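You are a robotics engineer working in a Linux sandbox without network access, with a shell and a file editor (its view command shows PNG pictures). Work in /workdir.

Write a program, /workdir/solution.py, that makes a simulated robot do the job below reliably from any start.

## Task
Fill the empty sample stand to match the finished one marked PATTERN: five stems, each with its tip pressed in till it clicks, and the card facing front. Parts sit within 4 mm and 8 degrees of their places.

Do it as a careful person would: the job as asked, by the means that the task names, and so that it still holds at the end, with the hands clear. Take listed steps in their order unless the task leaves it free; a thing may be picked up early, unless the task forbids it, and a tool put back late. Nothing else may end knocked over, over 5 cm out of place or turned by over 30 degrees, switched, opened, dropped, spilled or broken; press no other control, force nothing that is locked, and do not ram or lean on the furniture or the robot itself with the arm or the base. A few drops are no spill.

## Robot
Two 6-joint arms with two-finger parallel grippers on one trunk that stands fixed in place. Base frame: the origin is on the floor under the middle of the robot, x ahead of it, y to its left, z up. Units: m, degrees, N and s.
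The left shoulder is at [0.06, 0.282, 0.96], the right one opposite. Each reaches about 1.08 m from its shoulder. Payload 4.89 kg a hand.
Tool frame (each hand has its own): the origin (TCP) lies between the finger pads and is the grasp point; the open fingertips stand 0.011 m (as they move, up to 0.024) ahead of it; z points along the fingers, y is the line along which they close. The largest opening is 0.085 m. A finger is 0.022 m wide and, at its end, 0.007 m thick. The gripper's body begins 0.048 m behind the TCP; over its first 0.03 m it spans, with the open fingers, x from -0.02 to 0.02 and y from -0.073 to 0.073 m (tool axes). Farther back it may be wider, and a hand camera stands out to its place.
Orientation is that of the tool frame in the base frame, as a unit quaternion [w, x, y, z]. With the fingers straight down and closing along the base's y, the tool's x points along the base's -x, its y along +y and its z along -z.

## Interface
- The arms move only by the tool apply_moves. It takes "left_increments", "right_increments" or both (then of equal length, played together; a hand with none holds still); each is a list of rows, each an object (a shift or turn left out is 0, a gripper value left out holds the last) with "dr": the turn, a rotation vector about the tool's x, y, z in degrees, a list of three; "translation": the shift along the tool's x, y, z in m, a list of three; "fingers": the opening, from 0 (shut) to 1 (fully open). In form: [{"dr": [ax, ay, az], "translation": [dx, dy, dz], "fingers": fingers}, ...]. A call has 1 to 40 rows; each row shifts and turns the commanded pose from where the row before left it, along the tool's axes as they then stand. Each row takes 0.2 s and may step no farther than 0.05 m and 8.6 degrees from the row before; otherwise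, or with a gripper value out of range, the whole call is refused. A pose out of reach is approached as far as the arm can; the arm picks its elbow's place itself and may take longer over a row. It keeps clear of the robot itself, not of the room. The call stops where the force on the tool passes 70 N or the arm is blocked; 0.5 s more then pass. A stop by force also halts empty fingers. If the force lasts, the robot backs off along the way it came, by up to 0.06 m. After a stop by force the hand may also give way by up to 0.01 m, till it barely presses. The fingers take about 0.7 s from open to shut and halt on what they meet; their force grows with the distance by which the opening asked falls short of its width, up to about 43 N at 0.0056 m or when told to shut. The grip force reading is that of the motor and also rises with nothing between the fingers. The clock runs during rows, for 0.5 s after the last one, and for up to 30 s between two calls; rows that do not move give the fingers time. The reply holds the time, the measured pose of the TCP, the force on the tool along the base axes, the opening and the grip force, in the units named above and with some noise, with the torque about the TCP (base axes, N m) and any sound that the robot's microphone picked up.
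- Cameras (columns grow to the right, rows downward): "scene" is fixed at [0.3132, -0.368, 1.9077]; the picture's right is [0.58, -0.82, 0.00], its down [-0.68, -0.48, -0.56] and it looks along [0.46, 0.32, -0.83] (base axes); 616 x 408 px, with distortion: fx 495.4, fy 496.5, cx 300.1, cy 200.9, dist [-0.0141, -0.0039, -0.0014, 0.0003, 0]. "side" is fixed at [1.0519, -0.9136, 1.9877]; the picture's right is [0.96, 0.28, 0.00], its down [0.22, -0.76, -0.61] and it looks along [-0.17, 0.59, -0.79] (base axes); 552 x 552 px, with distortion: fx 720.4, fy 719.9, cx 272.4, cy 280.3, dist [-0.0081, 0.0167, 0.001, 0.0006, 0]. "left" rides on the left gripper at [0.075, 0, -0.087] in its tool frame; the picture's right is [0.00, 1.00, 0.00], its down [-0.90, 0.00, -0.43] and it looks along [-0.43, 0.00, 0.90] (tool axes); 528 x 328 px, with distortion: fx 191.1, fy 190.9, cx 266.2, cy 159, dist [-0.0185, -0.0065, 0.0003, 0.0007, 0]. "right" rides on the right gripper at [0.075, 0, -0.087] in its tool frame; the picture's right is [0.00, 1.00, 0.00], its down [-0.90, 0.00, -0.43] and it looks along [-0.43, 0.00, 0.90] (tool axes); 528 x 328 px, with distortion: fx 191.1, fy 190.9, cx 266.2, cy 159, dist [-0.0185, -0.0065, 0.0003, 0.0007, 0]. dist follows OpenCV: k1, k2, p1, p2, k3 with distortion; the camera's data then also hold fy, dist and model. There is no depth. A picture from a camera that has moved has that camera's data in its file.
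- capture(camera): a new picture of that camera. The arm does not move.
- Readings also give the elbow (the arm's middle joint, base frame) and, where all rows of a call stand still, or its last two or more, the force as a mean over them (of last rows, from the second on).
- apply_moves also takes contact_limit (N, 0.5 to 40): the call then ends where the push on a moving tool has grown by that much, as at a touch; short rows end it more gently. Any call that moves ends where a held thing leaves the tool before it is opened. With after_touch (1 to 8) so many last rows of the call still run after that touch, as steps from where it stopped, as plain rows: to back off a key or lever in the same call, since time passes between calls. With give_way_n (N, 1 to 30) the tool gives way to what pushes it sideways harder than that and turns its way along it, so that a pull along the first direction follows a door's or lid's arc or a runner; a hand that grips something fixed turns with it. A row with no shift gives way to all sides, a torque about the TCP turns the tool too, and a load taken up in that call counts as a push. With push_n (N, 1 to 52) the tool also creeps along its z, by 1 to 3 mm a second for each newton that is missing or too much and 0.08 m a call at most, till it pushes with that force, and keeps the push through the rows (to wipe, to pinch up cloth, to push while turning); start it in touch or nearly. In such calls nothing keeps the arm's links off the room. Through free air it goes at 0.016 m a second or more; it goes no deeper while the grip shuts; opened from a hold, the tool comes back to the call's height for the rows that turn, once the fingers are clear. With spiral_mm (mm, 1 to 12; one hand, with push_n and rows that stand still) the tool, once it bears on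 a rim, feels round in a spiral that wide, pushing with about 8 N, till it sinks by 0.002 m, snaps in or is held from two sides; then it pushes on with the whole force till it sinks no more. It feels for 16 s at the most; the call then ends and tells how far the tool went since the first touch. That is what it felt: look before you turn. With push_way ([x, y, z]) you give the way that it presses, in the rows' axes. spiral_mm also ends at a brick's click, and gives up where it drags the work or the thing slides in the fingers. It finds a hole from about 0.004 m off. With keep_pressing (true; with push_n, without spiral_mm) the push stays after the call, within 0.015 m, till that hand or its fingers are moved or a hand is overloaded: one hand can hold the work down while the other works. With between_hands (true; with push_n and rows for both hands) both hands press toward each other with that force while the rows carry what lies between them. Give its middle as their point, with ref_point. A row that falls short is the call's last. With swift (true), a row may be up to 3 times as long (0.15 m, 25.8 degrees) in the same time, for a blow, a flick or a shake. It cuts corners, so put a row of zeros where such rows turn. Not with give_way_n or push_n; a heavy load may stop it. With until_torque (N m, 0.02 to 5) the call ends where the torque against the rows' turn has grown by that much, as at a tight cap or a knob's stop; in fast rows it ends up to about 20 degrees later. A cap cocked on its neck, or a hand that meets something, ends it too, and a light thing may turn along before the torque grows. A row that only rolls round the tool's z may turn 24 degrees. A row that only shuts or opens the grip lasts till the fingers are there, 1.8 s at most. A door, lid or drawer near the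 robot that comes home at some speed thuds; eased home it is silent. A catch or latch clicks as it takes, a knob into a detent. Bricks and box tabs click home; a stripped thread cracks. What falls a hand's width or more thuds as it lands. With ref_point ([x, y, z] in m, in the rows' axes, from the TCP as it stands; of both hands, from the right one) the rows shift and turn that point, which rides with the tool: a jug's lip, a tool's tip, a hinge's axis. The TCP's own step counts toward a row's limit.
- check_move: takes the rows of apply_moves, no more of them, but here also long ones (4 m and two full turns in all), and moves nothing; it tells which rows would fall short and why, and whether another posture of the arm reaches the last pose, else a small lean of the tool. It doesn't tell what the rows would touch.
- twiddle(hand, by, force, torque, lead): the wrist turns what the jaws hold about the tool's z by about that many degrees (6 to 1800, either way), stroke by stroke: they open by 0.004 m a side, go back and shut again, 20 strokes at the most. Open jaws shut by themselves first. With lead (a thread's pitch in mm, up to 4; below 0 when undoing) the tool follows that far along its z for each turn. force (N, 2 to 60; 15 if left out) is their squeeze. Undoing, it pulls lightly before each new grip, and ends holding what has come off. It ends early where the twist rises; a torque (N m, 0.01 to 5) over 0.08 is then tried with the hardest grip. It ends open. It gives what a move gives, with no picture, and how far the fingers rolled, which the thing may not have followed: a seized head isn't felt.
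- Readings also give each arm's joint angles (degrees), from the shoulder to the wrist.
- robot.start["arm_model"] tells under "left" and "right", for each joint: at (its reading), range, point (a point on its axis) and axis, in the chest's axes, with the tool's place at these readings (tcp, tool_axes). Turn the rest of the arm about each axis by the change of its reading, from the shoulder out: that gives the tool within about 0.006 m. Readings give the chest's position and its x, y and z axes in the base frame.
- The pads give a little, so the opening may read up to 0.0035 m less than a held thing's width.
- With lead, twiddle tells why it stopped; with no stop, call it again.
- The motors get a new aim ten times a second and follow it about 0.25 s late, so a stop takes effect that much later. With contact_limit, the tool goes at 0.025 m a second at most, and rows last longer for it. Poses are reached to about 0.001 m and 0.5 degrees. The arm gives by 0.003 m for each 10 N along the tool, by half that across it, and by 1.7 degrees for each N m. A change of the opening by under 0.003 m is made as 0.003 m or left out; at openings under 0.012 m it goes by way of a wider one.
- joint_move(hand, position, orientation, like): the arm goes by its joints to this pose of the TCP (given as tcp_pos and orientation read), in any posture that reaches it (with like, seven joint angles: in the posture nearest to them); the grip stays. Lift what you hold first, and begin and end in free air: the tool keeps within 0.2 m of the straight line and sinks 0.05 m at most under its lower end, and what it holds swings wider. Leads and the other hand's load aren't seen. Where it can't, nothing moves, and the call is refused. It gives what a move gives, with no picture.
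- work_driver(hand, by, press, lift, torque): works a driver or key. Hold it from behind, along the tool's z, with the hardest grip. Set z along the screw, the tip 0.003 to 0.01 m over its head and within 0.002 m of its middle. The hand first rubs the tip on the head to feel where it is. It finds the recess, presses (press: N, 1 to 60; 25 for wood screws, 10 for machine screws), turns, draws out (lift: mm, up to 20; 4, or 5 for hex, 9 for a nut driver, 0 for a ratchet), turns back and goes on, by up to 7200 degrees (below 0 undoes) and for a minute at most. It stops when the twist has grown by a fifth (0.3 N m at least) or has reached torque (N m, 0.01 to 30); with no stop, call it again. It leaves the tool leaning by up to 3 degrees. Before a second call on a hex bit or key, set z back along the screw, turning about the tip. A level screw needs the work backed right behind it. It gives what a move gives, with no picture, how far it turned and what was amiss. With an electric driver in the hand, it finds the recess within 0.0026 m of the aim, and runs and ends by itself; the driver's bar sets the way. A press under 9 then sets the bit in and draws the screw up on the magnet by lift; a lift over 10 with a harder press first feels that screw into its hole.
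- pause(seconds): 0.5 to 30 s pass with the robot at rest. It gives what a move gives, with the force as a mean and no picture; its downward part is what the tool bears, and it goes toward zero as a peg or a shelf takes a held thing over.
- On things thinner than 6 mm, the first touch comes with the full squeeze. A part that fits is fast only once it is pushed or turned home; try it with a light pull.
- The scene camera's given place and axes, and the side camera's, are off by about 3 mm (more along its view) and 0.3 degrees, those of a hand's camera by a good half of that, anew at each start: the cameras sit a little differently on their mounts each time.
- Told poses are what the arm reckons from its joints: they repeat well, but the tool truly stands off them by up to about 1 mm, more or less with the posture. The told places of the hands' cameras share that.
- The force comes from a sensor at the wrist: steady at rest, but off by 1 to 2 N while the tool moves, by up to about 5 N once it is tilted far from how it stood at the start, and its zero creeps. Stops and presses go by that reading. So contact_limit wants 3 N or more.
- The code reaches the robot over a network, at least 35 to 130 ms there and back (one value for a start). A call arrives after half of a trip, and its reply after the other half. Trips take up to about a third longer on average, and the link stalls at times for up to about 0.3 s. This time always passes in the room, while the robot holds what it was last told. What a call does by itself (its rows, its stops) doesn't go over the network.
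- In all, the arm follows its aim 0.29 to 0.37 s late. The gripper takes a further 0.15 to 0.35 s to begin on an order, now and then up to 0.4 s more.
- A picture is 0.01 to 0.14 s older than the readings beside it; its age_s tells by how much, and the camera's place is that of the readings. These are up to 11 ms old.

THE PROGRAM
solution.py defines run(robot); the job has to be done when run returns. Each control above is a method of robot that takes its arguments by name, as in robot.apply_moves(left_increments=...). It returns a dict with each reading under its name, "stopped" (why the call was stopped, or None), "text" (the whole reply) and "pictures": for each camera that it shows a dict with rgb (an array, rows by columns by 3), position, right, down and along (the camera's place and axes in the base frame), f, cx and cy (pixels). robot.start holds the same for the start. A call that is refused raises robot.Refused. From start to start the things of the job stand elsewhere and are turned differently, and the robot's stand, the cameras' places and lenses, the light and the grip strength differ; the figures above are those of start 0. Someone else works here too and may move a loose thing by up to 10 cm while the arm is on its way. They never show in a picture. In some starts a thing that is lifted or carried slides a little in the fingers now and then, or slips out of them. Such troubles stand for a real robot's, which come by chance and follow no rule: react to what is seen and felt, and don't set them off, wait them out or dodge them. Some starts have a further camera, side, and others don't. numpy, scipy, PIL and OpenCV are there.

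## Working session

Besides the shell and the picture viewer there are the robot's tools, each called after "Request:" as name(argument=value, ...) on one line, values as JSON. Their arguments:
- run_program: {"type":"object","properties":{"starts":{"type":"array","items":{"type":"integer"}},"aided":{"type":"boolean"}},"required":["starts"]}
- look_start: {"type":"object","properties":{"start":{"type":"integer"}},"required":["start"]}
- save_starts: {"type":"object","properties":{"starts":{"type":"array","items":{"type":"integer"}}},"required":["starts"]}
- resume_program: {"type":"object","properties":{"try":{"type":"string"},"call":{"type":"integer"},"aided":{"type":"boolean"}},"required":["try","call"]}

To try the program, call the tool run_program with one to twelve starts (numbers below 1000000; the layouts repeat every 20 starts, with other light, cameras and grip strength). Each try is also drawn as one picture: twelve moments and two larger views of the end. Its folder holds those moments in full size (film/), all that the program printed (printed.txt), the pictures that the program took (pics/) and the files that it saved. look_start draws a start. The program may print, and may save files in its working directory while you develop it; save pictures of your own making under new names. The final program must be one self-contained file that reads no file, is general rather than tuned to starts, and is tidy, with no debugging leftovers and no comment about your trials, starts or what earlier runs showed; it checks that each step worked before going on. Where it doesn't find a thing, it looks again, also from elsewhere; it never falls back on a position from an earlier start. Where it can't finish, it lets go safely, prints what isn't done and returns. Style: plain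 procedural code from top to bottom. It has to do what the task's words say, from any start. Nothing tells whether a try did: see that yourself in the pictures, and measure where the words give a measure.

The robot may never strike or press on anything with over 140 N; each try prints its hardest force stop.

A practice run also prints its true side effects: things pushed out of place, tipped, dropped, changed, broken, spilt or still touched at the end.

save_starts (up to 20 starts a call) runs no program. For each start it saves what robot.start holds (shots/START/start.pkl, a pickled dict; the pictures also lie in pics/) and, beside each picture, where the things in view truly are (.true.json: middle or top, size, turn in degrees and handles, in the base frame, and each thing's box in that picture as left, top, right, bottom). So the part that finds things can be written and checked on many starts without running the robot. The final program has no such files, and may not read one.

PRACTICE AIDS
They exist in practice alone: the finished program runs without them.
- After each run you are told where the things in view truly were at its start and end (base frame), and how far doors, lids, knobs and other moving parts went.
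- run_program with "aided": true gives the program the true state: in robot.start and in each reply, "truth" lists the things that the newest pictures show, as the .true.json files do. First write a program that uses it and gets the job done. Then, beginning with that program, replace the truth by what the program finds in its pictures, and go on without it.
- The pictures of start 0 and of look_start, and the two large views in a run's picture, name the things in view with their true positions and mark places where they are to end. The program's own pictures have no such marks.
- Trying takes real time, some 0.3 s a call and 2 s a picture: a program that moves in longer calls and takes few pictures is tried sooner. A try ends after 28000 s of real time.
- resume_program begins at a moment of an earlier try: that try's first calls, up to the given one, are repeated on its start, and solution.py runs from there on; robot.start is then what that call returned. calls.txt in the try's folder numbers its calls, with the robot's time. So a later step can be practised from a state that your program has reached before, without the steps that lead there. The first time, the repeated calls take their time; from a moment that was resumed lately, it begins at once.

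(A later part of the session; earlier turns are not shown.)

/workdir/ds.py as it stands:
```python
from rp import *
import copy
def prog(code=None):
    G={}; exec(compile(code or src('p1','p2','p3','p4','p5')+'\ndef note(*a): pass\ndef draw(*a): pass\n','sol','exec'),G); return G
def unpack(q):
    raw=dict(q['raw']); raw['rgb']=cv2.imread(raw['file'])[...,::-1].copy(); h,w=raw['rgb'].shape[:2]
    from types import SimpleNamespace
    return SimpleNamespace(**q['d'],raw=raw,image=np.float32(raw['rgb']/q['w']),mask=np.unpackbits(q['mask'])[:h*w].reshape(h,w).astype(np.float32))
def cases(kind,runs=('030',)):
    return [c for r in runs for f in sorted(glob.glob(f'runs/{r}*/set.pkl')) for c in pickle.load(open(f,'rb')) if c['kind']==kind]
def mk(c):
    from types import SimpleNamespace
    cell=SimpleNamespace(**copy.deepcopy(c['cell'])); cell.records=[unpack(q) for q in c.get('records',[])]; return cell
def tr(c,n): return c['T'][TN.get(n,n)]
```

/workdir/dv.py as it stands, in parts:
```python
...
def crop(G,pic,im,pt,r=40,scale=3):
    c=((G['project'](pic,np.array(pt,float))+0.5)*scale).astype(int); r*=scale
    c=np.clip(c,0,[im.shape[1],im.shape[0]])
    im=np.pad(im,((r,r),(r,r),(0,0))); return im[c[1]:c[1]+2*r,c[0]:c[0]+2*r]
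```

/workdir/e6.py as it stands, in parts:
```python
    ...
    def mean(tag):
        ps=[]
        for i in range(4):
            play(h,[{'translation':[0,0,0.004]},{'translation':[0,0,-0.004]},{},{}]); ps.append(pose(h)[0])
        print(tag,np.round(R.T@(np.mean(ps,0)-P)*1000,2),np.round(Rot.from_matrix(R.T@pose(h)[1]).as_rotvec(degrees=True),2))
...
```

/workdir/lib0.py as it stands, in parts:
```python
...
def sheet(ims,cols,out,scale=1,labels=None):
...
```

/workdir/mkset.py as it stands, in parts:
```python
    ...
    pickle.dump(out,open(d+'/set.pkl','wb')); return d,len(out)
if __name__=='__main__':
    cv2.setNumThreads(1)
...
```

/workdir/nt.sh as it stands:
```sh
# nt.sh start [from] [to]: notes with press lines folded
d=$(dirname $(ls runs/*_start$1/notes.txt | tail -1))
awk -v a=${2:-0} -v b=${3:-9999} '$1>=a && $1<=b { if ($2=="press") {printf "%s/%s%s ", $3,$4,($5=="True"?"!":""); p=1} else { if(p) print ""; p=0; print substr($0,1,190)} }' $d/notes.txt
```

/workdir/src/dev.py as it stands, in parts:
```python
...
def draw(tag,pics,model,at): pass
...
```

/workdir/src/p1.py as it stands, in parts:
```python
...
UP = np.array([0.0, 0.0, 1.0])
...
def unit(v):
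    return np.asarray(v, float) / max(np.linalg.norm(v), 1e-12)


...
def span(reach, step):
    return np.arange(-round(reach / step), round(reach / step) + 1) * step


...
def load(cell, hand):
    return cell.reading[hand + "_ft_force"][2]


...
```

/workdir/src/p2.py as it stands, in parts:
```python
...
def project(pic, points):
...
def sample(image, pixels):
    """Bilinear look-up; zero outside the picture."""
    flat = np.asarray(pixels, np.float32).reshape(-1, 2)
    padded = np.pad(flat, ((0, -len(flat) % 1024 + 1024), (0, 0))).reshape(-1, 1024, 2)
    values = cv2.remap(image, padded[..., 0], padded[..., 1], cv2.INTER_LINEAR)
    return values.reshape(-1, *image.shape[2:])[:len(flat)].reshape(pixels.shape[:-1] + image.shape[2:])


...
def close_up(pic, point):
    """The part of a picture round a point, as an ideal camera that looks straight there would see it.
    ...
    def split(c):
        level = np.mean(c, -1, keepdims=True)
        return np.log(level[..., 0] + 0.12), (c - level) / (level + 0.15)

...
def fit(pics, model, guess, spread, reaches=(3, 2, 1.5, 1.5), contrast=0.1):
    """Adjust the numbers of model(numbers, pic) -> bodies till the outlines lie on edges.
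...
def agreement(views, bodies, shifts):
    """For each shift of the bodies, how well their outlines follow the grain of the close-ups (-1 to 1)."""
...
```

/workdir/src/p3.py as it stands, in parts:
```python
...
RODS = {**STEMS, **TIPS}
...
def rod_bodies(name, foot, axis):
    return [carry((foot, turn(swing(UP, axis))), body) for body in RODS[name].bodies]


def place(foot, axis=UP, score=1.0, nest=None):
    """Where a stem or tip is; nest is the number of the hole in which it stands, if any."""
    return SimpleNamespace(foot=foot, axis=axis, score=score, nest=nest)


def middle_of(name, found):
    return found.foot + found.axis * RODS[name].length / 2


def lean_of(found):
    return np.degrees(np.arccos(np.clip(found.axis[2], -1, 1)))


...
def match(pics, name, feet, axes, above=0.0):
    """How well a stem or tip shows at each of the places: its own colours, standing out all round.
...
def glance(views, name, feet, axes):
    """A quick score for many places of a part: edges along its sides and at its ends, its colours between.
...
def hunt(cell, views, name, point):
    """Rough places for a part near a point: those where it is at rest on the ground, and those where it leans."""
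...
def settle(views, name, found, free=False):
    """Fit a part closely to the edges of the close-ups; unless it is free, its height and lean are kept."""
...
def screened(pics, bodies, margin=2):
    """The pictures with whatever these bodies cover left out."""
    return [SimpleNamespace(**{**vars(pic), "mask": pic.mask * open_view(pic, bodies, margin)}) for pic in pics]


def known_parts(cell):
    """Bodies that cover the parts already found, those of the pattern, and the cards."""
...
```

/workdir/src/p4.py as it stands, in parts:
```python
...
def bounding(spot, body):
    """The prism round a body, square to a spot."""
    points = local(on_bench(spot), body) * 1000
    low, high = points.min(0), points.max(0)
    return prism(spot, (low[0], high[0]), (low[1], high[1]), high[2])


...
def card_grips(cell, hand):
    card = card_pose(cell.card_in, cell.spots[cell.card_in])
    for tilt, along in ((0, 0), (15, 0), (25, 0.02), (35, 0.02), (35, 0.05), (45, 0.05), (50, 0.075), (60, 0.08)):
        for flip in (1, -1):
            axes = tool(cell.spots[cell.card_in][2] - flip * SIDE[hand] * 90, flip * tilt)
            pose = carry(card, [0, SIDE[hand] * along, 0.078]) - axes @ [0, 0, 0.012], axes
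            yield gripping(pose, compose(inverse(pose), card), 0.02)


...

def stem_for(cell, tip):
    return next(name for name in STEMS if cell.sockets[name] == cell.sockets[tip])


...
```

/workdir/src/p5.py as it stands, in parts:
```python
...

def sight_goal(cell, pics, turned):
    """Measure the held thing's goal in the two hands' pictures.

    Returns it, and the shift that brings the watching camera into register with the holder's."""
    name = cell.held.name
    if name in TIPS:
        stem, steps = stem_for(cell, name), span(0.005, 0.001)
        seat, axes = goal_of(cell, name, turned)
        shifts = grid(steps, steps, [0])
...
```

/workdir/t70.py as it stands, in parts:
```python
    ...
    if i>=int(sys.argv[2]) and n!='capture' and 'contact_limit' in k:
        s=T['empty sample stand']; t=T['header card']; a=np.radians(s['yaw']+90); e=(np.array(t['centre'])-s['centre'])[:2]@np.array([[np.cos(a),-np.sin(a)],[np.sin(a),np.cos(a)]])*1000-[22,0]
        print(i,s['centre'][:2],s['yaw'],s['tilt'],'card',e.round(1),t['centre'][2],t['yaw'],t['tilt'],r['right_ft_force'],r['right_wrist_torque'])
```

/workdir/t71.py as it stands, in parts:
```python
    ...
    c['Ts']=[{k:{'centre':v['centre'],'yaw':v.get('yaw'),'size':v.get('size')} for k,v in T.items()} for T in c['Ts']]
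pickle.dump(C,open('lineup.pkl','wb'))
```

```bash
cd /workdir; export OMP_NUM_THREADS=1 OPENBLAS_NUM_THREADS=1; cat > lu.py <<'E'
# offline evaluation of line_up
from ds import *
import multiprocessing as mp
def runcase(G,c,trace=None):
    cell=mk(c); name,hand=cell.held.name,cell.held.hand
    P=[unpack(q) for q in c['pics']]; st=dict(i=0,notes=[])
    class End(Exception): pass
    def take(cell,h):
        if st['i']>=len(P): raise End
        st['i']+=1; return P[st['i']-1]
    sg=G['_sg']=G.get('_sg',G['sight_goal'])
    def sight_goal(*a):
        r=sg(*a); st['goal']=r[0]; st['reg']=r[1]; return r
    G.update(take=take,hold_over=lambda *a:None,opening=lambda cell,h:c['width'][0],sight_goal=sight_goal,note=lambda *a:st['notes'].append(a))
    if trace: G['draw']=trace
    try: G['line_up'](cell,c['turned'])
    except End: pass
    except G['Setback'] as e: st['fail']=str(e)
    st.update(cell=cell,P=P)
    return st
def errs(G,c,st):
    cell=st['cell']; name=cell.held.name; k=st['i']-2; T=c['Ts'][k]; t=np.array(T[TN.get(name,name)]['centre'])
    h=0.044 if name=='card' else G['RODS'][name].length/2
    if 'goal' not in st: return None
    if name in G['TIPS']: g=np.array(T[TN[G['stem_for'](cell,name)]]['centre'])
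    else:
        s=T['empty sample stand']; sp=(*s['centre'][:2],s['yaw']+90)
        g=G['card_pose']('stand',sp)[0] if name=='card' else G['carry'](G['on_bench'](sp),G['SOCKETS'][cell.sockets[name]])
    pose=st['P'][k].pose; es=G['compose'](pose,cell.held.grip); pl=G['compose'](pose,cell.held.planned)
    R=st['goal'][1]
    e=((G['carry'](es,[0,0,h])-t)@R*1000); ge=((st['goal'][0]-g)@R*1000); pe=(G['carry'](pl,[0,0,h])-t)@R*1000
    return dict(held=e,goal=ge[:2],plan=pe,reg=st['reg']*1000,fail=st.get('fail'),n=st['i'])
def cs(sel):
    return [c for c in pickle.load(open('lineup.pkl','rb')) if sel(c['cell']['held'].name)]
def tag(c): return c['d'][-3:]+':'+str(c['i'])+' '+c['cell']['held'].name[:3]
def _one(i):
    st=runcase(_G,_C[i]); return errs(_G,_C[i],st)
def evaluate(C,code=None):
    global _G,_C
    cv2.setNumThreads(1); _G=prog(code); _C=C
    with mp.Pool(2) as p: return p.map(_one,range(len(C)),4)
def report(C,E,thr=1.3):
    import collections
    by=collections.defaultdict(list)
    for c,e in zip(C,E):
        if e is None: print(tag(c),'no goal'); continue
        d=e['held'][:2]-e['goal']; n=c['cell']['held'].name; by['stem' if 'stem' in n else n].append(np.r_[d,e['held'][2],e['plan'],e['goal']])
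        if np.linalg.norm(d)>thr or abs(e['held'][2])>2 or e['fail']: print(tag(c),c['cell']['held'].hand,'err',d.round(1),'held',e['held'].round(1),'goal',e['goal'].round(1),'plan',e['plan'].round(1),'reg',e['reg'].round(1),e['n'],e['fail'] or '')
    for k,v in by.items():
        v=np.array(v); print('%-15s'%k,len(v),'rms',np.sqrt((np.clip(v,-3,3)**2).mean(0)).round(2),'mean',np.median(v,0).round(1))
if __name__=='__main__':
    C=cs(lambda n:'stem' not in n and n!='card'); E=evaluate(C); report(C,E)
E
time python3 lu.py
```

```text
181:469 lip right err [-1.4  0.2] held [-0.7  0.2  1. ] goal [0.7 0. ] plan [ 1.8  0.5 -0. ] reg [-0.3 -0.4 -0. ] 6 
182:254 ste right err [-0.8 -1.3] held [-0.8 -0.1  0. ] goal [0.  1.3] plan [ 0.4 -0.  -0.6] reg [-0.1 -0.1  0.8] 6 
183:178 mas right err [ 0.3 -1.4] held [ 0.1 -0.3  0.5] goal [-0.2  1.1] plan [ 1.6  0.1 -1.2] reg [-0.6  0.1 -0.8] 10 
184:229 flo right err [ 0.4 -1.3] held [-0.2 -0.2 -0.4] goal [-0.6  1.1] plan [-0.2 -0.2  0.9] reg [-0.1  0.  -0.4] 6 
185:179 mas right err [-0.1 -1.8] held [-0.3 -1.7  0.4] goal [-0.2  0. ] plan [ 1.9 -1.  -2.3] reg [-0.5  0.  -0.6] 6 
186:231 flo right err [ 0.8 -1.8] held [-0.2 -1.3 -0.4] goal [-1.   0.5] plan [-1.3 -0.8 -0.3] reg [-0.4  0.2 -0.7] 10 
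188:284 flo right err [ 1.2 -0.8] held [ 1.2 -0.8 -0.4] goal [-0.1  0. ] plan [ 0.4 -0.4 -0.6] reg [-0.4  0.1 -0.5] 6 
189:208 mas right err [0.3 1.5] held [ 0.6 -0.   0.5] goal [ 0.2 -1.5] plan [ 3.1 -0.5 -0.7] reg [-1.3  0.5 -0.3] 6 
192:493 ste right err [ 0.1 -0.6] held [ 0.1 -0.3 -3.4] goal [-0.   0.3] plan [0.6 0.2 0.2] reg [-0.   0.1  0.5] 6 
195:179 mas right err [-0.  0.] held [ 0.1 -0.2 -7.2] goal [ 0.1 -0.2] plan [ 0.6 -0.5 -8.7] reg [-1.3  0.3 -0.6] 6 
195:247 mas right err [0.4 0.6] held [-1.4  0.7 -6.9] goal [-1.8  0.1] plan [ 0.   0.4 -9. ] reg [0.5 0.8 0.4] 6 
195:463 ste right err [-1.4 -1. ] held [-2.7 -0.8 -0.4] goal [-1.3  0.2] plan [-2.4 -0.4  0.4] reg [ 0.3  0.3 -0. ] 10 
197:321 sil right err [-1.9 -0.3] held [-2.   0.6  1.4] goal [-0.1  0.9] plan [1.8 0.3 0.6] reg [0.1 0.2 0.3] 8 
209:311 flo right err [ 0.6 -1.7] held [0.3 0.2 0.5] goal [-0.3  1.9] plan [ 0.5  0.4 -2.2] reg [-0.   0.1 -0.3] 6 
210:261 sil right err [-0.7 -0.4] held [-1.4 -0.1  3. ] goal [-0.7  0.3] plan [ 2.2 -0.1  1.4] reg [-0.2  0.2 -0.3] 6 
211:241 sil right err [ 1.6 -0.3] held [ 0.3 -0.7  1.1] goal [-1.4 -0.4] plan [-0.  -0.6 -0.8] reg [-0.5 -0.1 -0.6] 6 
214:214 sil right err [-0.4 -0.3] held [-1.9 -0.7  2.3] goal [-1.4 -0.4] plan [ 1.9 -0.8  0.4] reg [-1.1  0.2 -0.3] 6 
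214:246 flo right err [-9.6 -0.2] held [-10.1  -1.5   3.6] goal [-0.4 -1.3] plan [ 0.4 -1.4  0.6] reg [-0.6 -0.2 -0.5] 6 
mascara brush   31 rms [0.4  0.66 1.09 1.92 0.68 1.77 0.89 0.76] mean [ 0.1 -0.2 -0.1  1.8 -0.2 -1.2 -0.6  0. ]
silicone tip    30 rms [0.64 0.58 1.31 1.58 0.56 1.32 0.74 0.69] mean [-0.1 -0.2  1.1  1.3 -0.1 -0.2 -0.2  0.2]
lip brush       30 rms [0.56 0.56 0.77 1.6  0.78 1.18 0.85 0.75] mean [ 0.2 -0.2  0.4  1.3 -0.3 -0.3 -0.1  0. ]
flocked tip     28 rms [0.78 0.76 0.96 1.38 0.65 0.68 0.6  0.73] mean [ 0.3 -0.4  0.6  0.4 -0.4  0.2 -0.3 -0.1]
steel ball tip  28 rms [0.52 0.66 0.94 1.08 0.69 0.62 0.73 0.62] mean [-0.  -0.4  0.   0.4 -0.1  0.  -0.1  0.2]
real	1m5.495s
user	2m4.262s
sys	0m1.065s
```

```bash
cd /workdir; export OMP_NUM_THREADS=1 OPENBLAS_NUM_THREADS=1; cat > lv.py <<'E'
from lu import *
def view(C,tags,code=None,r=34,scale=5):
    G=prog(code); ims=[];lab=[]
    for c in C:
        if tag(c).split()[0] not in tags: continue
        st=runcase(G,c); cell=st['cell']; name=cell.held.name; k=st['i']-2; P=st['P']
        print(tag(c)); [print('   ',*[np.round(x,2) if not isinstance(x,str) else x for x in n]) for n in st['notes']]
        T=c['Ts'][k][TN.get(name,name)]; es=G['compose'](P[k].pose,cell.held.grip); pl=G['compose'](P[k].pose,cell.held.planned)
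        h=G['RODS'][name].length/2; foot=np.array(T['centre'])-h*pl[1][:,2]
        df=G['changes'](P[k+1],P[1]); q=copy.copy(P[k+1]); q.raw=dict(q.raw); q.raw['rgb']=np.uint8(np.clip(128+df.image*400,0,255))
        for p in (P[0],P[k],P[1],P[k+1],q):
            im=cv2.resize(p.raw['rgb'],None,fx=scale,fy=scale,interpolation=cv2.INTER_CUBIC)
            if p is P[k] or p is q:
                im=draw(G,p,[G['carry'](es,b) for b in G['SHAPES'][name]],im,(255,0,0),scale); im=draw(G,p,G['rod_bodies'](name,foot,pl[1][:,2]),im,(0,255,0),scale)
            at=G['carry'](G['compose'](P[0].pose,cell.held.planned),[0,0,h]) if p is P[0] else foot+0.01*G['UP']
            ims.append(crop(G,p,im,at,r,scale)[::-1,::-1]); lab.append(tag(c))
    sheet(ims,5,'v/a.png',1,lab)
if __name__=='__main__': view(cs(lambda n:True),sys.argv[1:])
E
python3 lv.py 195:179 214:246 197:321 195:463; sh nt.sh 195 160 200 | cut -c1-150
```

```text
195:179 mas
    goal mascara brush 0.46 0.72 [ 1.13 -0.28  0.86] [ 0.12  0.07 -0.  ] [-1.26  0.28 -0.61]
    held mascara brush 1.5 0 0.61 [ 0.6  -0.05  1.59] [-1.32 -3.87  0.  ]
    held mascara brush 1.4 0 0.54 [ 0.61 -0.05  1.52] [-1.22 -3.88  0.  ]
195:463 ste
    goal steel ball tip 0.43 0.51 [-0.31  0.   -0.26] [-0.11  0.28 -0.  ] [ 0.33  0.31 -0.05]
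    held steel ball tip 0.94 0 0.41 [ 0.62 -0.08 -1.48] [ 0.27 -0.11 -0.  ]
    held steel ball tip 0.9 0 0.48 [-0.09 -0.12 -1.07] [ 0.54 -0.42  0.  ]
    held steel ball tip 0.84 0 0.44 [ 0.82 -0.24 -1.46] [ 0.09 -0.16  0.  ]
    held steel ball tip 0.84 0 0.42 [ 0.03 -0.09 -0.84] [ 1.21 -1.22  0.  ]
197:321 sil
    goal silicone tip 0.44 0.69 [-0.21  0.06  0.39] [ 0.02  0.03 -0.  ] [0.08 0.23 0.27]
    held silicone tip 1.34 0 0.76 [-1.53  0.01  1.06] [-1.16  0.05 -0.  ]
    held silicone tip 1.33 0 0.86 [-3.49 -0.08  0.72] [-1.39 -1.65 -0.  ]
    held silicone tip 1.32 0 0.79 [-3.34 -0.12  0.76] [-1.47 -1.87 -0.  ]
214:246 flo
    goal flocked tip 0.35 0.48 [0.35 0.78 0.41] [0.25 0.2  0.  ] [-0.6  -0.15 -0.49]
    held flocked tip 0.51 0 0.52 [-10.39   0.22   2.87] [ 0.88 -0.03  0.  ]
    held flocked tip 0.49 0 0.53 [-10.43   0.12   2.94] [ 0.76 -0.09 -0.  ]
161 held green stem 1.3 0 0.588 [-0.001 -0.053 0.620] [-0.210 -1.3 -0.000]
162 peck [0.000 0.000]
163 lower True 10.2
165 spiral None 0.731 [-0.400 0.000 -9.5]
170 sight mascara brush 1.6 [0.457 -1.1 0.000]
173 pick mascara brush right False 0.471
174 width 8.4
175 lift -1.000 8.4
176 lift -0.800 8.4
177 lift -0.800 8.4
181 goal mascara brush 0.462 0.718 [1.1 -0.278 0.862] [0.120 0.070 -0.000] [-1.3 0.283 -0.609]
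184 held mascara brush 1.5 0 0.614 [0.599 -0.051 1.6] [-1.3 -3.9 0.000]
187 held mascara brush 1.4 0 0.543 [0.609 -0.047 1.5] [-1.2 -3.9 0.000]
188 peck [0.000 0.000]
-0.100/3.0 -0.800/2.2 -1.1/1.3 -0.600/0.017 -0.800/-0.983 1.0/-2.2 
197 peck [-4.4 0.000]
0.200/3.7 0.400/2.7 
```

View /workdir/v/a.png

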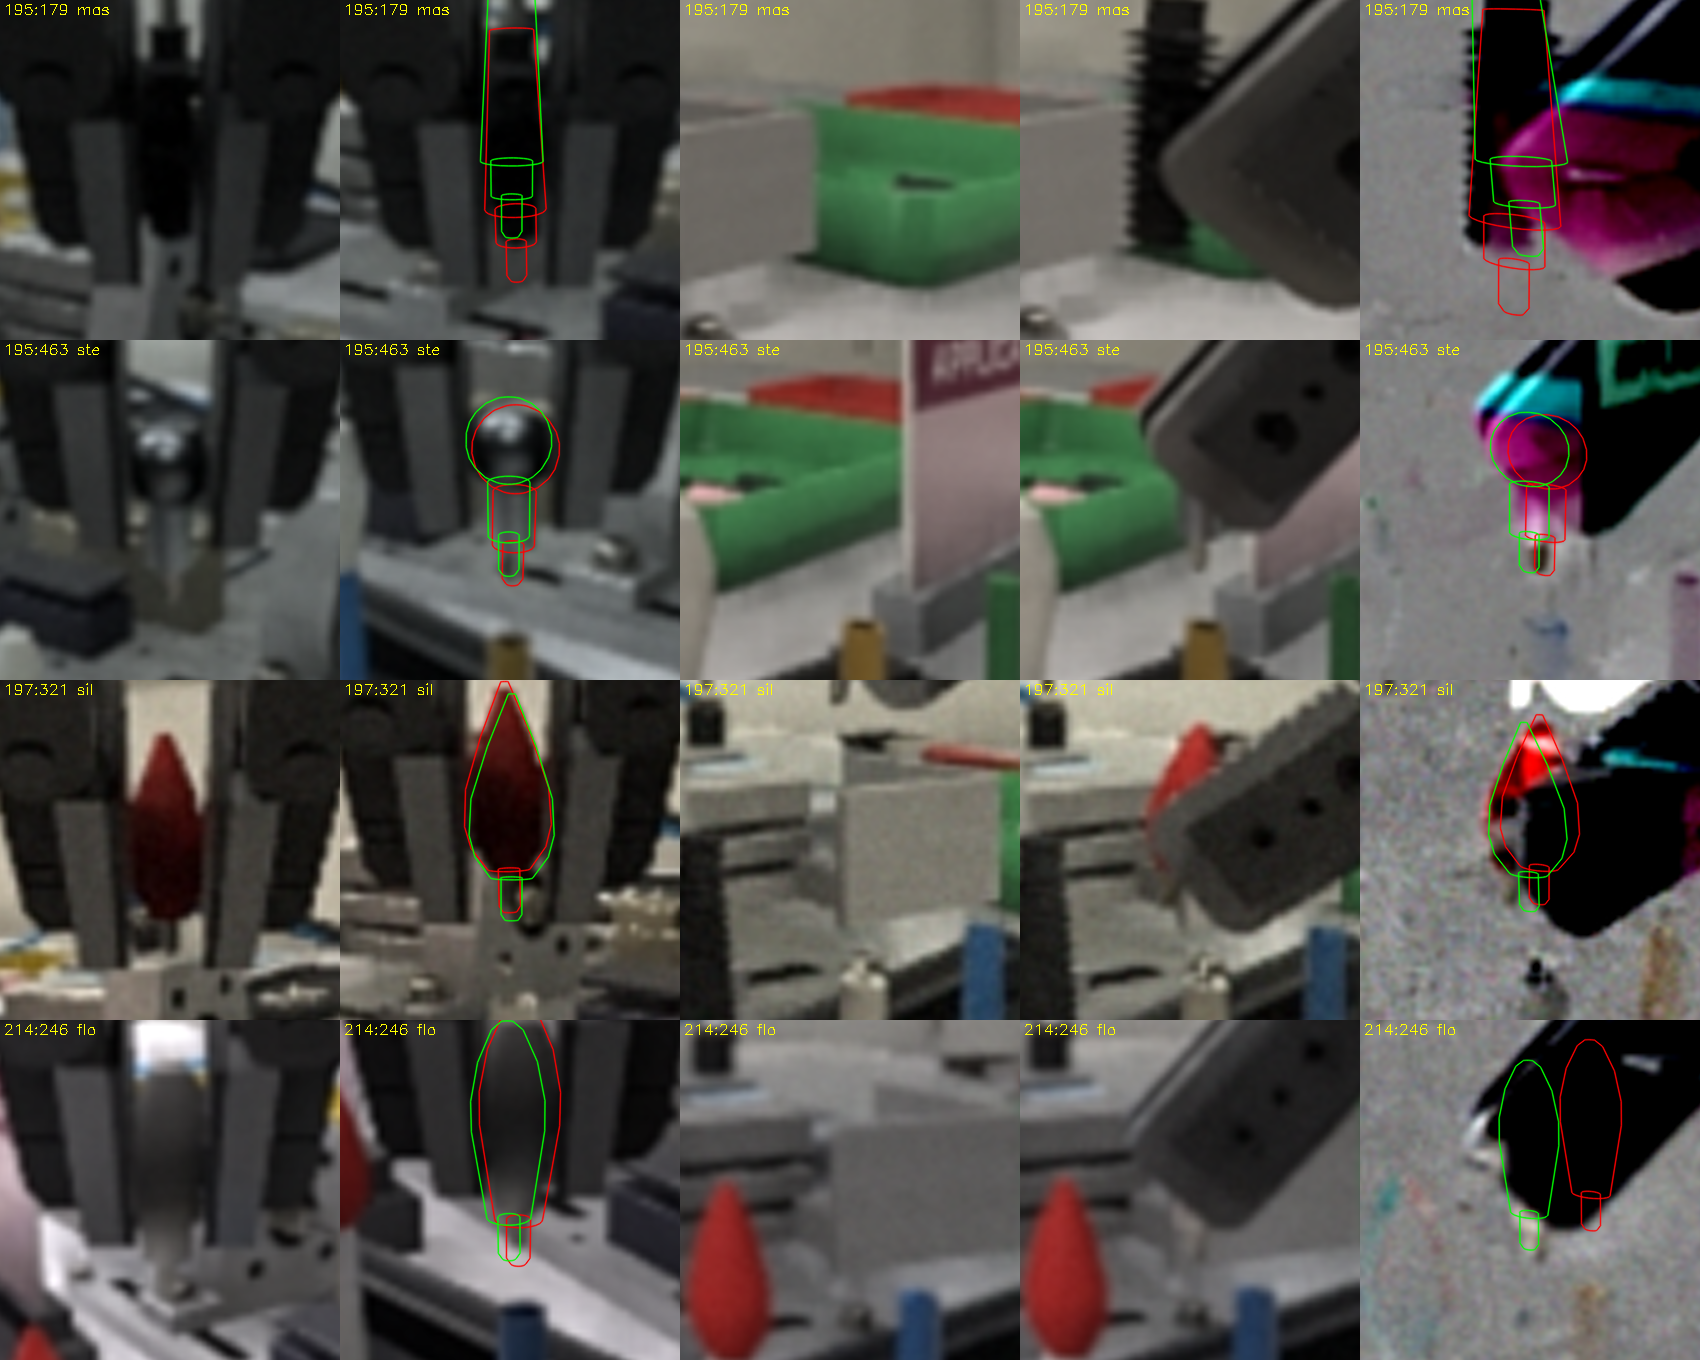

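```bash
cd /workdir; export OMP_NUM_THREADS=1 OPENBLAS_NUM_THREADS=1; sh nt.sh 195 0 340 | grep 'fits\|SETB\|sight mas\|held mas\|peck\|suspects' | cut -c1-190; cat t50.py; cat t41.py
```

```text
29 suspects [[1.5 0.564 -0.343] [1.4 0.582 -0.502] [0.640 0.512 -0.158] [0.584 0.757 0.035] [0.508 0.757 -0.091] [0.490 0.699 0.052]]
35 fits 3 [[lip 1.5] [mas 0.507] [sil 0.734]] lip brush [0.568 -0.350 0.754] [-0.371 0.927 0.052] None
35 fits 3 [[mas 0.376] [sil 0.275]] mascara brush [0.592 -0.376 0.781] [-0.387 -0.814 0.433] None
41 fits 3 [[mas 0.226] [sil 1.4]] silicone tip [0.583 -0.500 0.756] [-0.008 0.970 -0.242] None
41 fits 3 [[mas 0.162]] mascara brush [0.574 -0.494 0.754] [0.025 0.997 -0.070] None
47 fits 3 [[mas 1.4]] mascara brush [0.505 -0.172 0.754] [0.443 0.894 -0.070] None
68 peck [0.000 0.000]
91 peck [0.000 0.000]
114 peck [0.000 0.000]
139 peck [0.000 0.000]
162 peck [0.000 0.000]
170 sight mascara brush 1.6 [0.457 -1.1 0.000]
184 held mascara brush 1.5 0 0.614 [0.599 -0.051 1.6] [-1.3 -3.9 0.000]
187 held mascara brush 1.4 0 0.543 [0.609 -0.047 1.5] [-1.2 -3.9 0.000]
188 peck [0.000 0.000]
197 peck [-4.4 0.000]
210 peck [4.4 0.000]
220 peck [0.000 0.000]
229 peck [-2.0 -3.6]
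238 peck [-2.0 3.6]
252 held mascara brush 1.4 -8 0.449 [0.521 -0.003 2.6] [-0.910 -7.4 -0.064]
255 held mascara brush 1.4 -8 0.462 [0.651 0.080 2.0] [-0.634 -7.6 -0.044]
256 peck [0.000 0.000]
268 peck [-4.4 0.000]
280 peck [4.4 0.000]
291 peck [0.000 0.000]
302 peck [-2.0 -3.6]
314 peck [-2.0 3.6]
326 SETBACK the mascara brush would not go in
338 fits 3 [[mas 1.6]] mascara brush [0.559 -0.168 0.754] [-0.185 -0.980 -0.070] None
# identify on true and null cases: t50.py NAMEPREFIX [old::new code edits]
from ds import *
from types import SimpleNamespace as NS
import multiprocessing as mp
code=src('p1','p2','p3','p4','p5')+'\ndef note(*a): pass\ndef draw(*a): pass\n'
for e in sys.argv[2:]: a,b=e.split('::'); assert a in code,a; code=code.replace(a,b)
G=prog(code); globals().update({k:v for k,v in G.items() if k not in('draw','__builtins__','__name__')})
N=[n for n in RODS if n.startswith(sys.argv[1].strip('.'))]; J=[]
for f in sorted(glob.glob('runs/029*/drops.pkl')):
    for k,x in enumerate(pickle.load(open(f,'rb'))):
        for n in N:
            if (x['kind']=='true' and x['name']==n) or (x['kind']!='true' and len(N)==1): J.append((f[-13:-10]+'.%d'%k,n,x,x['kind']=='true'))
for c in cases('inspect',[r[5:8] for r in glob.glob('runs/03*/set.pkl')] and sorted({r[5:8] for r in glob.glob('runs/03*/set.pkl')})):
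    for n in N:
        if n in c['lost'] and c['pics']:
            d=np.hypot(*(c['point']-tr(c,n)['centre'])[:2])
            if d<0.025 or d>0.06: J.append(('%s:%d'%(c['d'][-3:],c['i']),n,c,d<0.025))
def one(k):
    tag,n,c,true=J[k]
    if 'lost' in c: cell=mk(c); pics=[unpack(q) for q in c['pics']]; point=c['point']-0.008*UP
    else:
        cell=NS(**copy.deepcopy(c['cell']),held=None); cell.parts.pop(n,None) if true else 0; point=c['point']
        pics=[NS(**{**vars(p),'image':p.image.astype(np.float32),'mask':p.mask.astype(np.float32)}) for p in c['pics']]
    views=[close_up(p,point+0.01*UP) for p in screened(pics,known_parts(cell))]; f=identify(cell,views,n,point); t=tr(c,n)
    return tag,n,true,f.score-0.2*(len(pics)==1),np.linalg.norm(middle_of(n,f)-t['centre'])*1000,abs(lean_of(f)-t['tilt'])
if __name__=='__main__':
    cv2.setNumThreads(1); R=mp.Pool(2).map(one,range(len(J)),1); T=[r for r in R if r[2]]
    print('true',len(T),np.percentile([r[3] for r in T],[10,50]).round(2),'weak/bad:',['%s %s %.2f e%d l%d'%(r[0],r[1][:3],*r[3:]) for r in T if r[3]<1.05 or r[4]>3.5 or r[5]>12])
    print('null',len(R)-len(T),['%s %.2f'%(r[0],r[3]) for r in sorted((r for r in R if not r[2]),key=lambda r:-r[3])[:8]])
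from ds import *
import multiprocessing as mp
G=prog(); globals().update({k:v for k,v in G.items() if k not in('draw','__builtins__','__name__')})
C=[c for c in cases('inspect') if c['pics'] and c['lost']]
def one(k):
    c=C[k]; cell=mk(c); pics=[unpack(q) for q in c['pics']]; point=c['point']-0.008*UP; out=[]
    views=[close_up(p,point+0.01*UP) for p in screened(pics,known_parts(cell))]
    for n in c['lost']:
        f=identify(cell,views,n,point); m=middle_of(n,f); t=tr(c,n); L=RODS[n].length
        sl=glance(views,n,f.foot+np.outer([-0.8,0,0.8],f.axis*L),f.axis)
        spine=np.linspace(f.foot,f.foot+L*f.axis,8)
        pen=distance(spine,standing_things(cell)).min()
        out.append((c['d'][-3:],c['i'],n,len(pics),f.score,np.linalg.norm(m-t['centre']),np.hypot(*(point-t['centre'])[:2]),lean_of(f),t['tilt'],m[0]-cell.area[1],m[2]-.75,pen,*sl,f.nest))
    return out
if __name__=='__main__':
    cv2.setNumThreads(1)
    R=[r for o in mp.Pool(2).map(one,range(len(C)),1) for r in o]; pickle.dump(R,open('r41.pkl','wb'))
    print(len(C),len(R))
    def pr(r): print('%s:%d %s n%d s%.2f e%d d%d lean %d/%d x%d z%d pen%.1f slid %.2f %.2f %.2f'%(r[0],r[1],r[2][:3],r[3],r[4],r[5]*1e3,r[6]*1e3,r[7],r[8],r[9]*1e3,r[10]*1e3,r[11]*1e3,*r[12:15]),r[15] if r[15] is not None else '')
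    print('FALSE'); [pr(r) for r in R if r[5]>0.007 and r[4]>0.72]
    print('WEAK TRUE'); [pr(r) for r in R if (r[5]<=0.007 and r[4]<1.15) or (r[5]>0.007 and r[6]<0.02 and r[4]<=0.72)]
    T=np.array([r[12:15] for r in R if r[5]<=0.007]); print(len(T),'true slid pct',np.percentile(T[:,[0,2]].max(1),[50,90,100]),np.percentile(T[:,[0,2]].mean(1),[50,90,100]),'pen',np.percentile([r[11]*1e3 for r in R if r[5]<=0.007 and r[15] is None],[0,3,10]))
```

```bash
cd /workdir; export OMP_NUM_THREADS=1 OPENBLAS_NUM_THREADS=1; cat > t72.py <<'E'
from ds import *
G=prog(); globals().update({k:v for k,v in G.items() if k not in('draw','__builtins__','__name__')})
C=[c for c in pickle.load(open('runs/033_start195/set.pkl','rb')) if c['kind'] in('inspect','sight')]
ims=[]
for c in C:
    if c['kind']=='inspect' and c['i'] in(47,338):
        cell=mk(c); pics=[unpack(q) for q in c['pics']]; point=c['point']-0.008*UP; n='mascara brush'
        views=[close_up(p,point+0.01*UP) for p in screened(pics,known_parts(cell))]
        resting,leaning=hunt(cell,views,n,point); print(tr(c,n))
        F=[settle(views,n,f) for f in resting[:2]]
        for f in F: print(middle_of(n,f),f.axis,f.score,agreement(views,rod_bodies(n,f.foot,f.axis),np.zeros((1,3))),glance(views,n,f.foot[None],f.axis),match(views,n,f.foot[None],f.axis))
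        for p in pics:
            ims.append(crop(G,p,cv2.resize(p.raw['rgb'],None,fx=5,fy=5,interpolation=cv2.INTER_CUBIC),middle_of(n,F[0]),40,5))
        for p in pics:
            im=draw(G,p,rod_bodies(n,F[0].foot,F[0].axis),None,(255,0,0),5); im=draw(G,p,rod_bodies(n,F[1].foot,F[1].axis),im,(0,255,0),5); ims.append(crop(G,p,im,middle_of(n,F[0]),40,5))
    if c['kind']=='sight' and c['i']==170:
        p=unpack(c['pics'][0]); f=c['cell']['parts']['mascara brush']; ims+= [crop(G,p,cv2.resize(p.raw['rgb'],None,fx=5,fy=5,interpolation=cv2.INTER_CUBIC),middle_of(n,f),40,5)]*3
sheet(ims,3,'v/a.png',1)
E
python3 t72.py
```

```text
{'name': 'mascara brush', 'centre': [0.509, -0.166, 0.754], 'size': [0.011, 0.011, 0.036], 'yaw': 164.0, 'tilt': 94, 'foot_top_z': [0.746, 0.763]}
[ 0.508 -0.167  0.754] [-0.399 -0.914 -0.07 ] 1.3364541544557835 [0.595] [0.82] [0.664]
[ 0.505 -0.172  0.754] [ 0.443  0.894 -0.07 ] 1.43560120947239 [0.662] [0.962] [0.586]
{'name': 'mascara brush', 'centre': [0.56, -0.168, 0.754], 'size': [0.011, 0.011, 0.036], 'yaw': 179.0, 'tilt': 94, 'foot_top_z': [0.746, 0.763]}
[ 0.559 -0.168  0.754] [-0.185 -0.98  -0.07 ] 1.6150085747454996 [0.733] [1.075] [0.688]
[ 0.558 -0.175  0.754] [ 0.226  0.972 -0.07 ] 1.3933482997248328 [0.643] [0.871] [0.631]
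```

View /workdir/v/a.png

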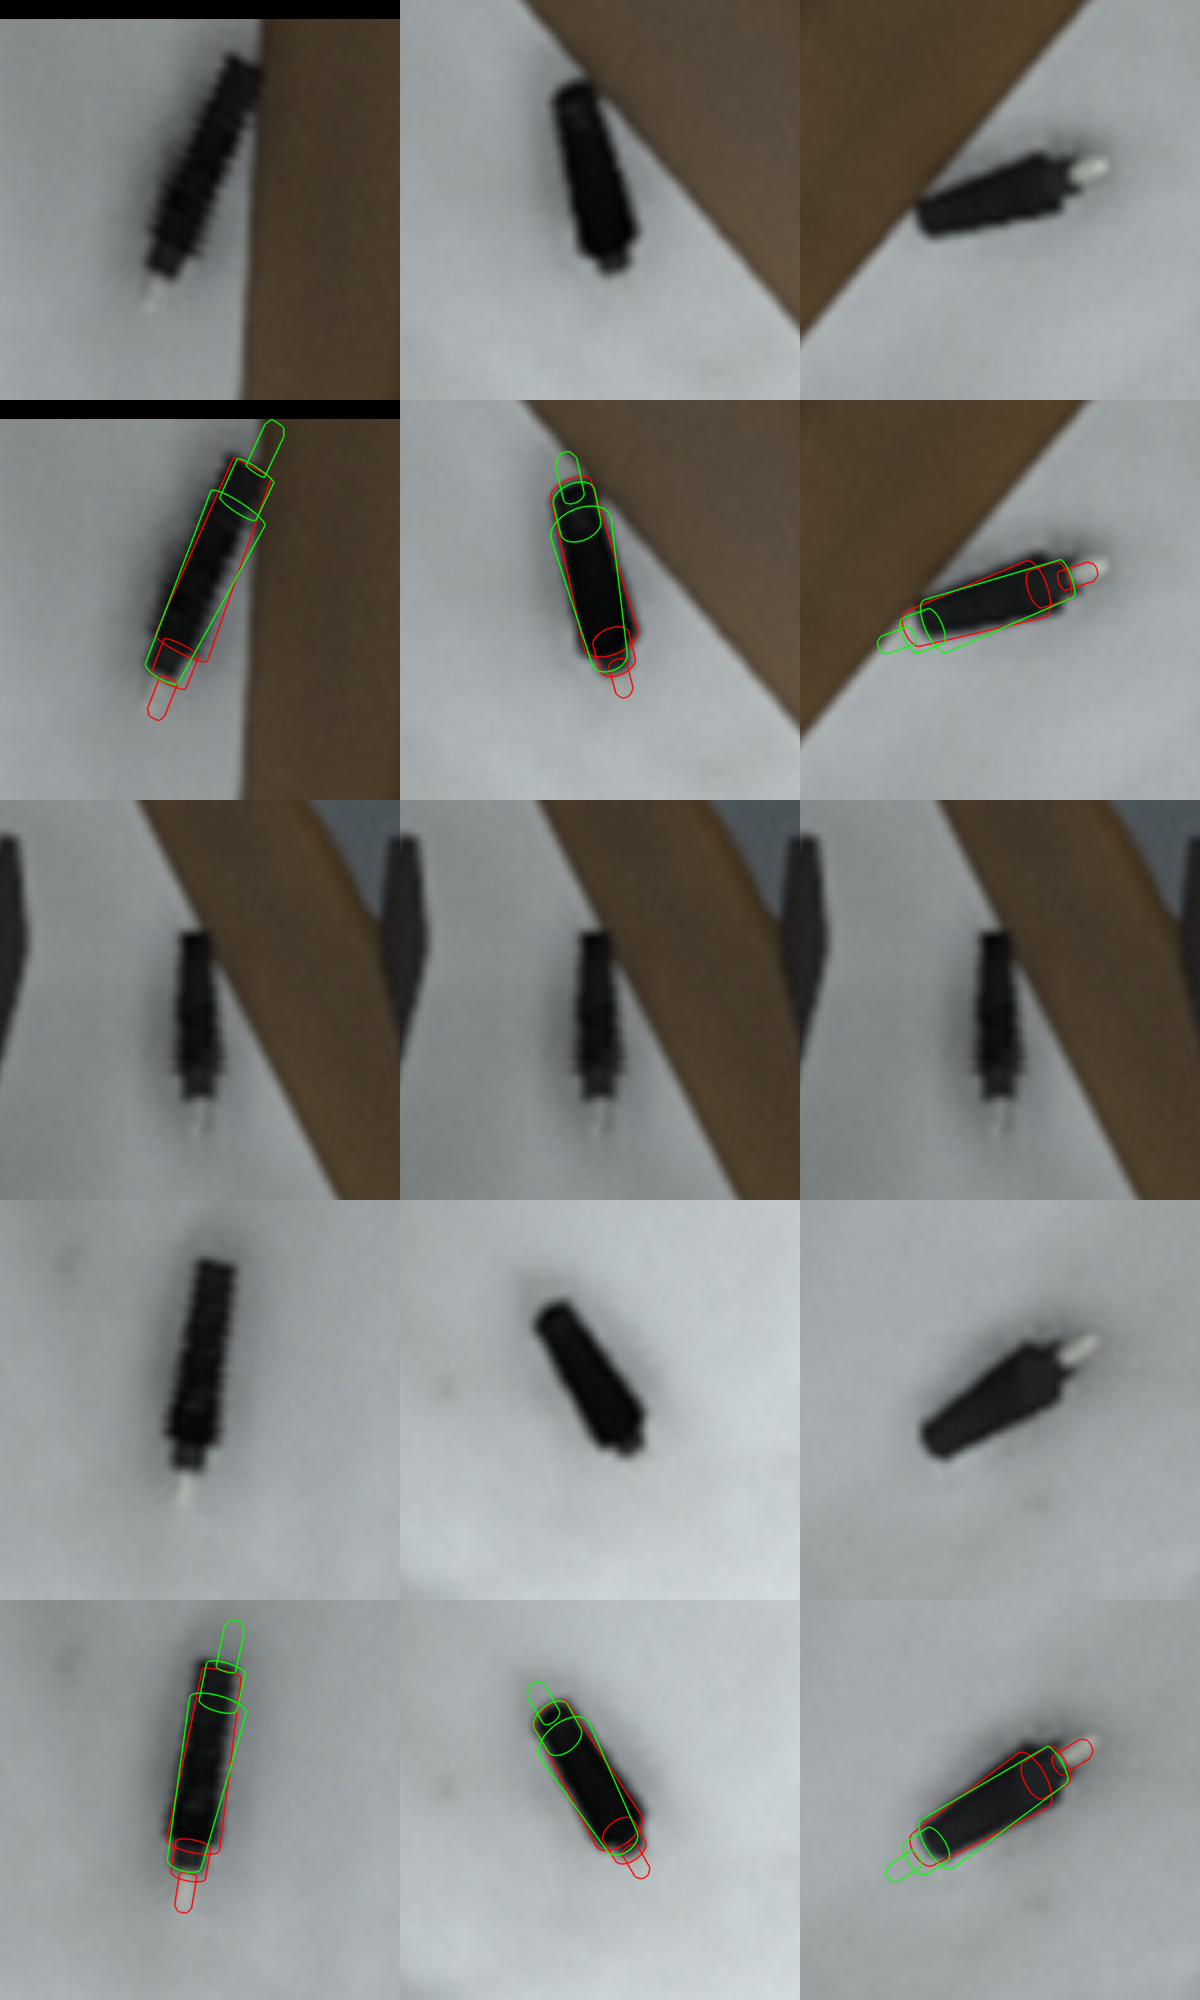

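```bash
cd /workdir; export OMP_NUM_THREADS=1 OPENBLAS_NUM_THREADS=1; cat > t73.py <<'E'
from ds import *
import multiprocessing as mp,collections
G=prog(); globals().update({k:v for k,v in G.items() if k not in('draw','__builtins__','__name__')})
C=[c for c in cases('sight',('030','031','032','033','034')) if c['cell']['parts'][c['name']].nest is None and c['cell']['parts'][c['name']].axis[2]<0.8]
def one(k):
    c=C[k]; n=c['name']; old=c['cell']['parts'][n]; pic=unpack(c['pics'][0]); m=middle_of(n,old); view=close_up(pic,m); t=np.array(tr(c,n)['centre'])
    ax=old.axis*[-1,-1,1]; fl=place(m-ax*RODS[n].length/2,ax)
    a,b=settle([view],n,old),settle([view],n,fl)
    return c['d'][-3:]+':%d'%c['i'],n,a.score,b.score,np.linalg.norm((middle_of(n,a)-t)[:2])*1e3,np.linalg.norm((middle_of(n,b)-t)[:2])*1e3,lean_of(old)
cv2.setNumThreads(1); R=mp.Pool(2).map(one,range(len(C)),2)
by=collections.defaultdict(list)
for r in R:
    by[r[1]].append(r[2]-r[3])
    if r[2]-r[3]<0.12 and max(r[2:4])>0.6: print('%s %s %.2f %.2f e %.1f %.1f lean %d'%r)
for k,v in by.items(): print(k,len(v),np.percentile(v,[5,25,50]).round(2))
E
time python3 t73.py
```

```text
180:235 silicone tip 1.41 1.33 e 1.0 1.4 lean 104
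180:530 steel ball tip 0.75 0.93 e 404.6 396.0 lean 76
180:623 flocked tip 1.80 1.71 e 1.6 5.6 lean 89
180:642 flocked tip 1.61 1.55 e 0.8 5.0 lean 91
182:155 mascara brush 1.60 1.56 e 1.0 4.7 lean 94
183:170 mascara brush 1.69 1.60 e 1.5 5.2 lean 94
184:371 mascara brush 1.65 1.55 e 1.6 5.6 lean 94
184:390 mascara brush 1.59 1.51 e 1.7 4.5 lean 94
185:170 mascara brush 1.65 1.58 e 1.6 4.3 lean 94
186:157 mascara brush 1.43 1.41 e 1.4 4.9 lean 94
187:257 silicone tip 1.45 1.37 e 1.3 4.0 lean 104
198:398 mascara brush 1.73 1.62 e 1.4 4.8 lean 94
189:199 mascara brush 1.73 1.62 e 0.5 5.4 lean 94
191:400 mascara brush 1.74 1.62 e 0.5 6.6 lean 94
192:448 steel ball tip 0.86 1.07 e 310.1 305.4 lean 77
192:944 blue stem 1.23 1.23 e 413.3 411.7 lean 92
193:170 mascara brush 1.49 1.54 e 1.6 5.2 lean 94
193:206 silicone tip 1.39 1.35 e 1.9 2.3 lean 104
195:170 mascara brush 1.63 1.54 e 7.9 1.3 lean 94
195:358 mascara brush 1.57 1.60 e 2.0 3.8 lean 94
197:171 mascara brush 1.67 1.56 e 0.7 5.5 lean 94
211:208 mascara brush 1.49 1.49 e 2.6 4.1 lean 94
214:563 white stem 0.84 0.75 e 596.0 603.2 lean 92
214:988 flocked tip 1.88 1.77 e 0.7 1.9 lean 91
214:1028 flocked tip 1.90 1.83 e 1.1 1.4 lean 91
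215:171 mascara brush 1.66 1.74 e 2.4 3.8 lean 94
216:168 mascara brush 1.58 1.47 e 1.7 4.8 lean 94
217:358 silicone tip 1.43 1.33 e 0.6 1.2 lean 104
mascara brush 53 [-0.01  0.11  0.18]
silicone tip 32 [0.08 0.18 0.26]
flocked tip 10 [-0.03  0.06  0.1 ]
steel ball tip 3 [-0.21 -0.19 -0.17]
lip brush 43 [0.21 0.45 0.54]
blue stem 4 [0.14 0.71 1.01]
pink stem 2 [1.   1.01 1.01]
green stem 2 [0.56 0.65 0.76]
white stem 2 [0.12 0.26 0.43]
gold stem 1 [0.63 0.63 0.63]
real	0m13.855s
user	0m24.939s
sys	0m0.381s
```

```bash
cd /workdir; export OMP_NUM_THREADS=1 OPENBLAS_NUM_THREADS=1; cat > t73.py <<'E'
from ds import *
import multiprocessing as mp,collections
G=prog(); globals().update({k:v for k,v in G.items() if k not in('draw','__builtins__','__name__')})
C=[c for c in cases('sight',('030','031','032','033','034')) if c['cell']['parts'][c['name']].nest is None and c['cell']['parts'][c['name']].axis[2]<0.8]
def taper(view,name,found):
    part=RODS[name]; across=unit(np.cross(found.axis,found.foot-view.eye)); offs=span(0.008,0.0005)
    im=sample(view.image,project(view,found.foot+part.heights[:,None,None]*found.axis+offs[:,None]*across))
    back=im[:,[0]]+(im[:,[-1]]-im[:,[0]])*np.linspace(0,1,len(offs))[:,None]
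    d=np.linalg.norm(im-back,axis=-1); w=d.sum(1)
    return np.corrcoef(w,part.radii)[0,1]
def one(k):
    c=C[k]; n=c['name']; old=c['cell']['parts'][n]; pic=unpack(c['pics'][0]); m=middle_of(n,old); view=close_up(pic,m); t=np.array(tr(c,n)['centre'])
    ax=old.axis*[-1,-1,1]; fl=place(m-ax*RODS[n].length/2,ax)
    a,b=settle([view],n,old),settle([view],n,fl)
    def ex(f):
        B=rod_bodies(n,f.foot,f.axis); _,s=fit([view],lambda x,_:[q+x for q in B],np.zeros(3),[0.0005,0.0005,1e-6],(1.5,),0.05)
        return f.score,s,taper(view,n,f)
    return c['d'][-3:]+':%d'%c['i'],n,np.subtract(ex(a),ex(b)),np.linalg.norm((middle_of(n,a)-t)[:2])*1e3,np.linalg.norm((middle_of(n,b)-t)[:2])*1e3,lean_of(old)
cv2.setNumThreads(1); R=mp.Pool(2).map(one,range(len(C)),2)
by=collections.defaultdict(list)
for r in R:
    if r[3]>20: continue
    by[r[1]].append(r[2])
    if r[2][1]<0.03 or r[2][2]<0.03: print(r[0],r[1],r[2].round(2),'e %.1f %.1f lean %d'%r[3:])
for k,v in by.items(): print(k,len(v),np.percentile(v,[5,25,50],axis=0).T.round(2).tolist())
E
time python3 t73.py
```

```text
180:165 mascara brush [0.28 0.05 0.02] e 0.6 6.3 lean 94
180:184 mascara brush [ 0.18 -0.03  0.09] e 0.9 7.2 lean 94
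180:216 silicone tip [0.58 0.52 0.01] e 0.8 0.8 lean 104
180:501 flocked tip [-0.05 -0.01  0.26] e 7.7 10.9 lean 89
180:623 flocked tip [0.09 0.16 0.01] e 1.6 5.6 lean 89
180:642 flocked tip [ 0.06  0.04 -0.01] e 0.8 5.0 lean 91
183:221 silicone tip [0.16 0.15 0.03] e 0.4 1.9 lean 104
187:132 blue stem [ 1.07  0.5  -1.22] e 2.4 3.1 lean 71
187:221 mascara brush [0.15 0.03 0.17] e 2.6 4.1 lean 94
199:191 mascara brush [ 0.32  0.22 -0.08] e 2.7 3.6 lean 94
188:192 mascara brush [0.79 0.01 0.15] e 0.6 8.7 lean 94
188:212 mascara brush [0.21 0.03 0.04] e 0.9 5.5 lean 94
188:339 lip brush [-0.11 -0.13  0.06] e 1.7 10.5 lean 87
189:282 flocked tip [ 0.49 -0.1   0.03] e 2.8 3.4 lean 91
190:84 pink stem [ 1.    0.37 -1.35] e 0.5 5.5 lean 66
190:201 blue stem [ 1.22  0.46 -0.48] e 0.6 6.0 lean 92
190:221 blue stem [ 0.95  0.3  -0.56] e 0.5 6.4 lean 92
192:539 lip brush [ 0.2   0.48 -0.  ] e 0.2 0.7 lean 89
193:170 mascara brush [-0.05  0.01 -0.03] e 1.6 5.2 lean 94
194:168 mascara brush [0.27 0.02 0.13] e 1.8 4.1 lean 94
195:170 mascara brush [ 0.09 -0.17 -0.37] e 7.9 1.3 lean 94
197:208 silicone tip [ 0.26 -0.3   0.05] e 1.1 1.0 lean 103
208:171 green stem [ 0.98  0.43 -0.6 ] e 0.9 10.1 lean 111
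208:192 green stem [ 0.54  0.48 -1.39] e 0.8 4.4 lean 92
208:385 lip brush [ 0.09  0.   -0.11] e 5.0 5.5 lean 87
209:250 silicone tip [0.6  0.39 0.02] e 1.1 1.8 lean 104
209:302 flocked tip [0.25 0.18 0.02] e 1.0 4.6 lean 91
210:221 mascara brush [0.12 0.02 0.12] e 0.9 6.1 lean 94
211:208 mascara brush [-0.   -0.02  0.14] e 2.6 4.1 lean 94
211:211 mascara brush [ 0.47 -0.05  0.13] e 1.3 6.1 lean 93
213:170 mascara brush [0.23 0.12 0.  ] e 1.3 5.3 lean 94
213:237 silicone tip [0.27 0.11 0.03] e 1.0 1.4 lean 104
214:694 gold stem [ 0.63  0.38 -0.66] e 0.9 5.5 lean 92
215:171 mascara brush [-0.09 -0.    0.33] e 2.4 3.8 lean 94
mascara brush 51 [[-0.02, 0.11, 0.18], [-0.02, 0.04, 0.14], [-0.01, 0.09, 0.13]]
silicone tip 32 [[0.08, 0.18, 0.26], [0.1, 0.23, 0.32], [0.02, 0.06, 0.08]]
flocked tip 10 [[-0.03, 0.06, 0.1], [-0.06, 0.04, 0.12], [-0.0, 0.02, 0.23]]
lip brush 43 [[0.21, 0.45, 0.54], [0.07, 0.26, 0.32], [0.06, 0.14, 0.24]]
blue stem 3 [[0.96, 1.01, 1.07], [0.31, 0.38, 0.46], [-1.16, -0.89, -0.56]]
pink stem 2 [[1.0, 1.01, 1.01], [0.37, 0.41, 0.45], [-1.27, -0.95, -0.55]]
green stem 2 [[0.56, 0.65, 0.76], [0.43, 0.44, 0.46], [-1.36, -1.2, -1.0]]
white stem 1 [[0.78, 0.78, 0.78], [0.21, 0.21, 0.21], [0.36, 0.36, 0.36]]
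gold stem 1 [[0.63, 0.63, 0.63], [0.38, 0.38, 0.38], [-0.66, -0.66, -0.66]]
real	0m14.487s
user	0m25.889s
sys	0m0.299s
```

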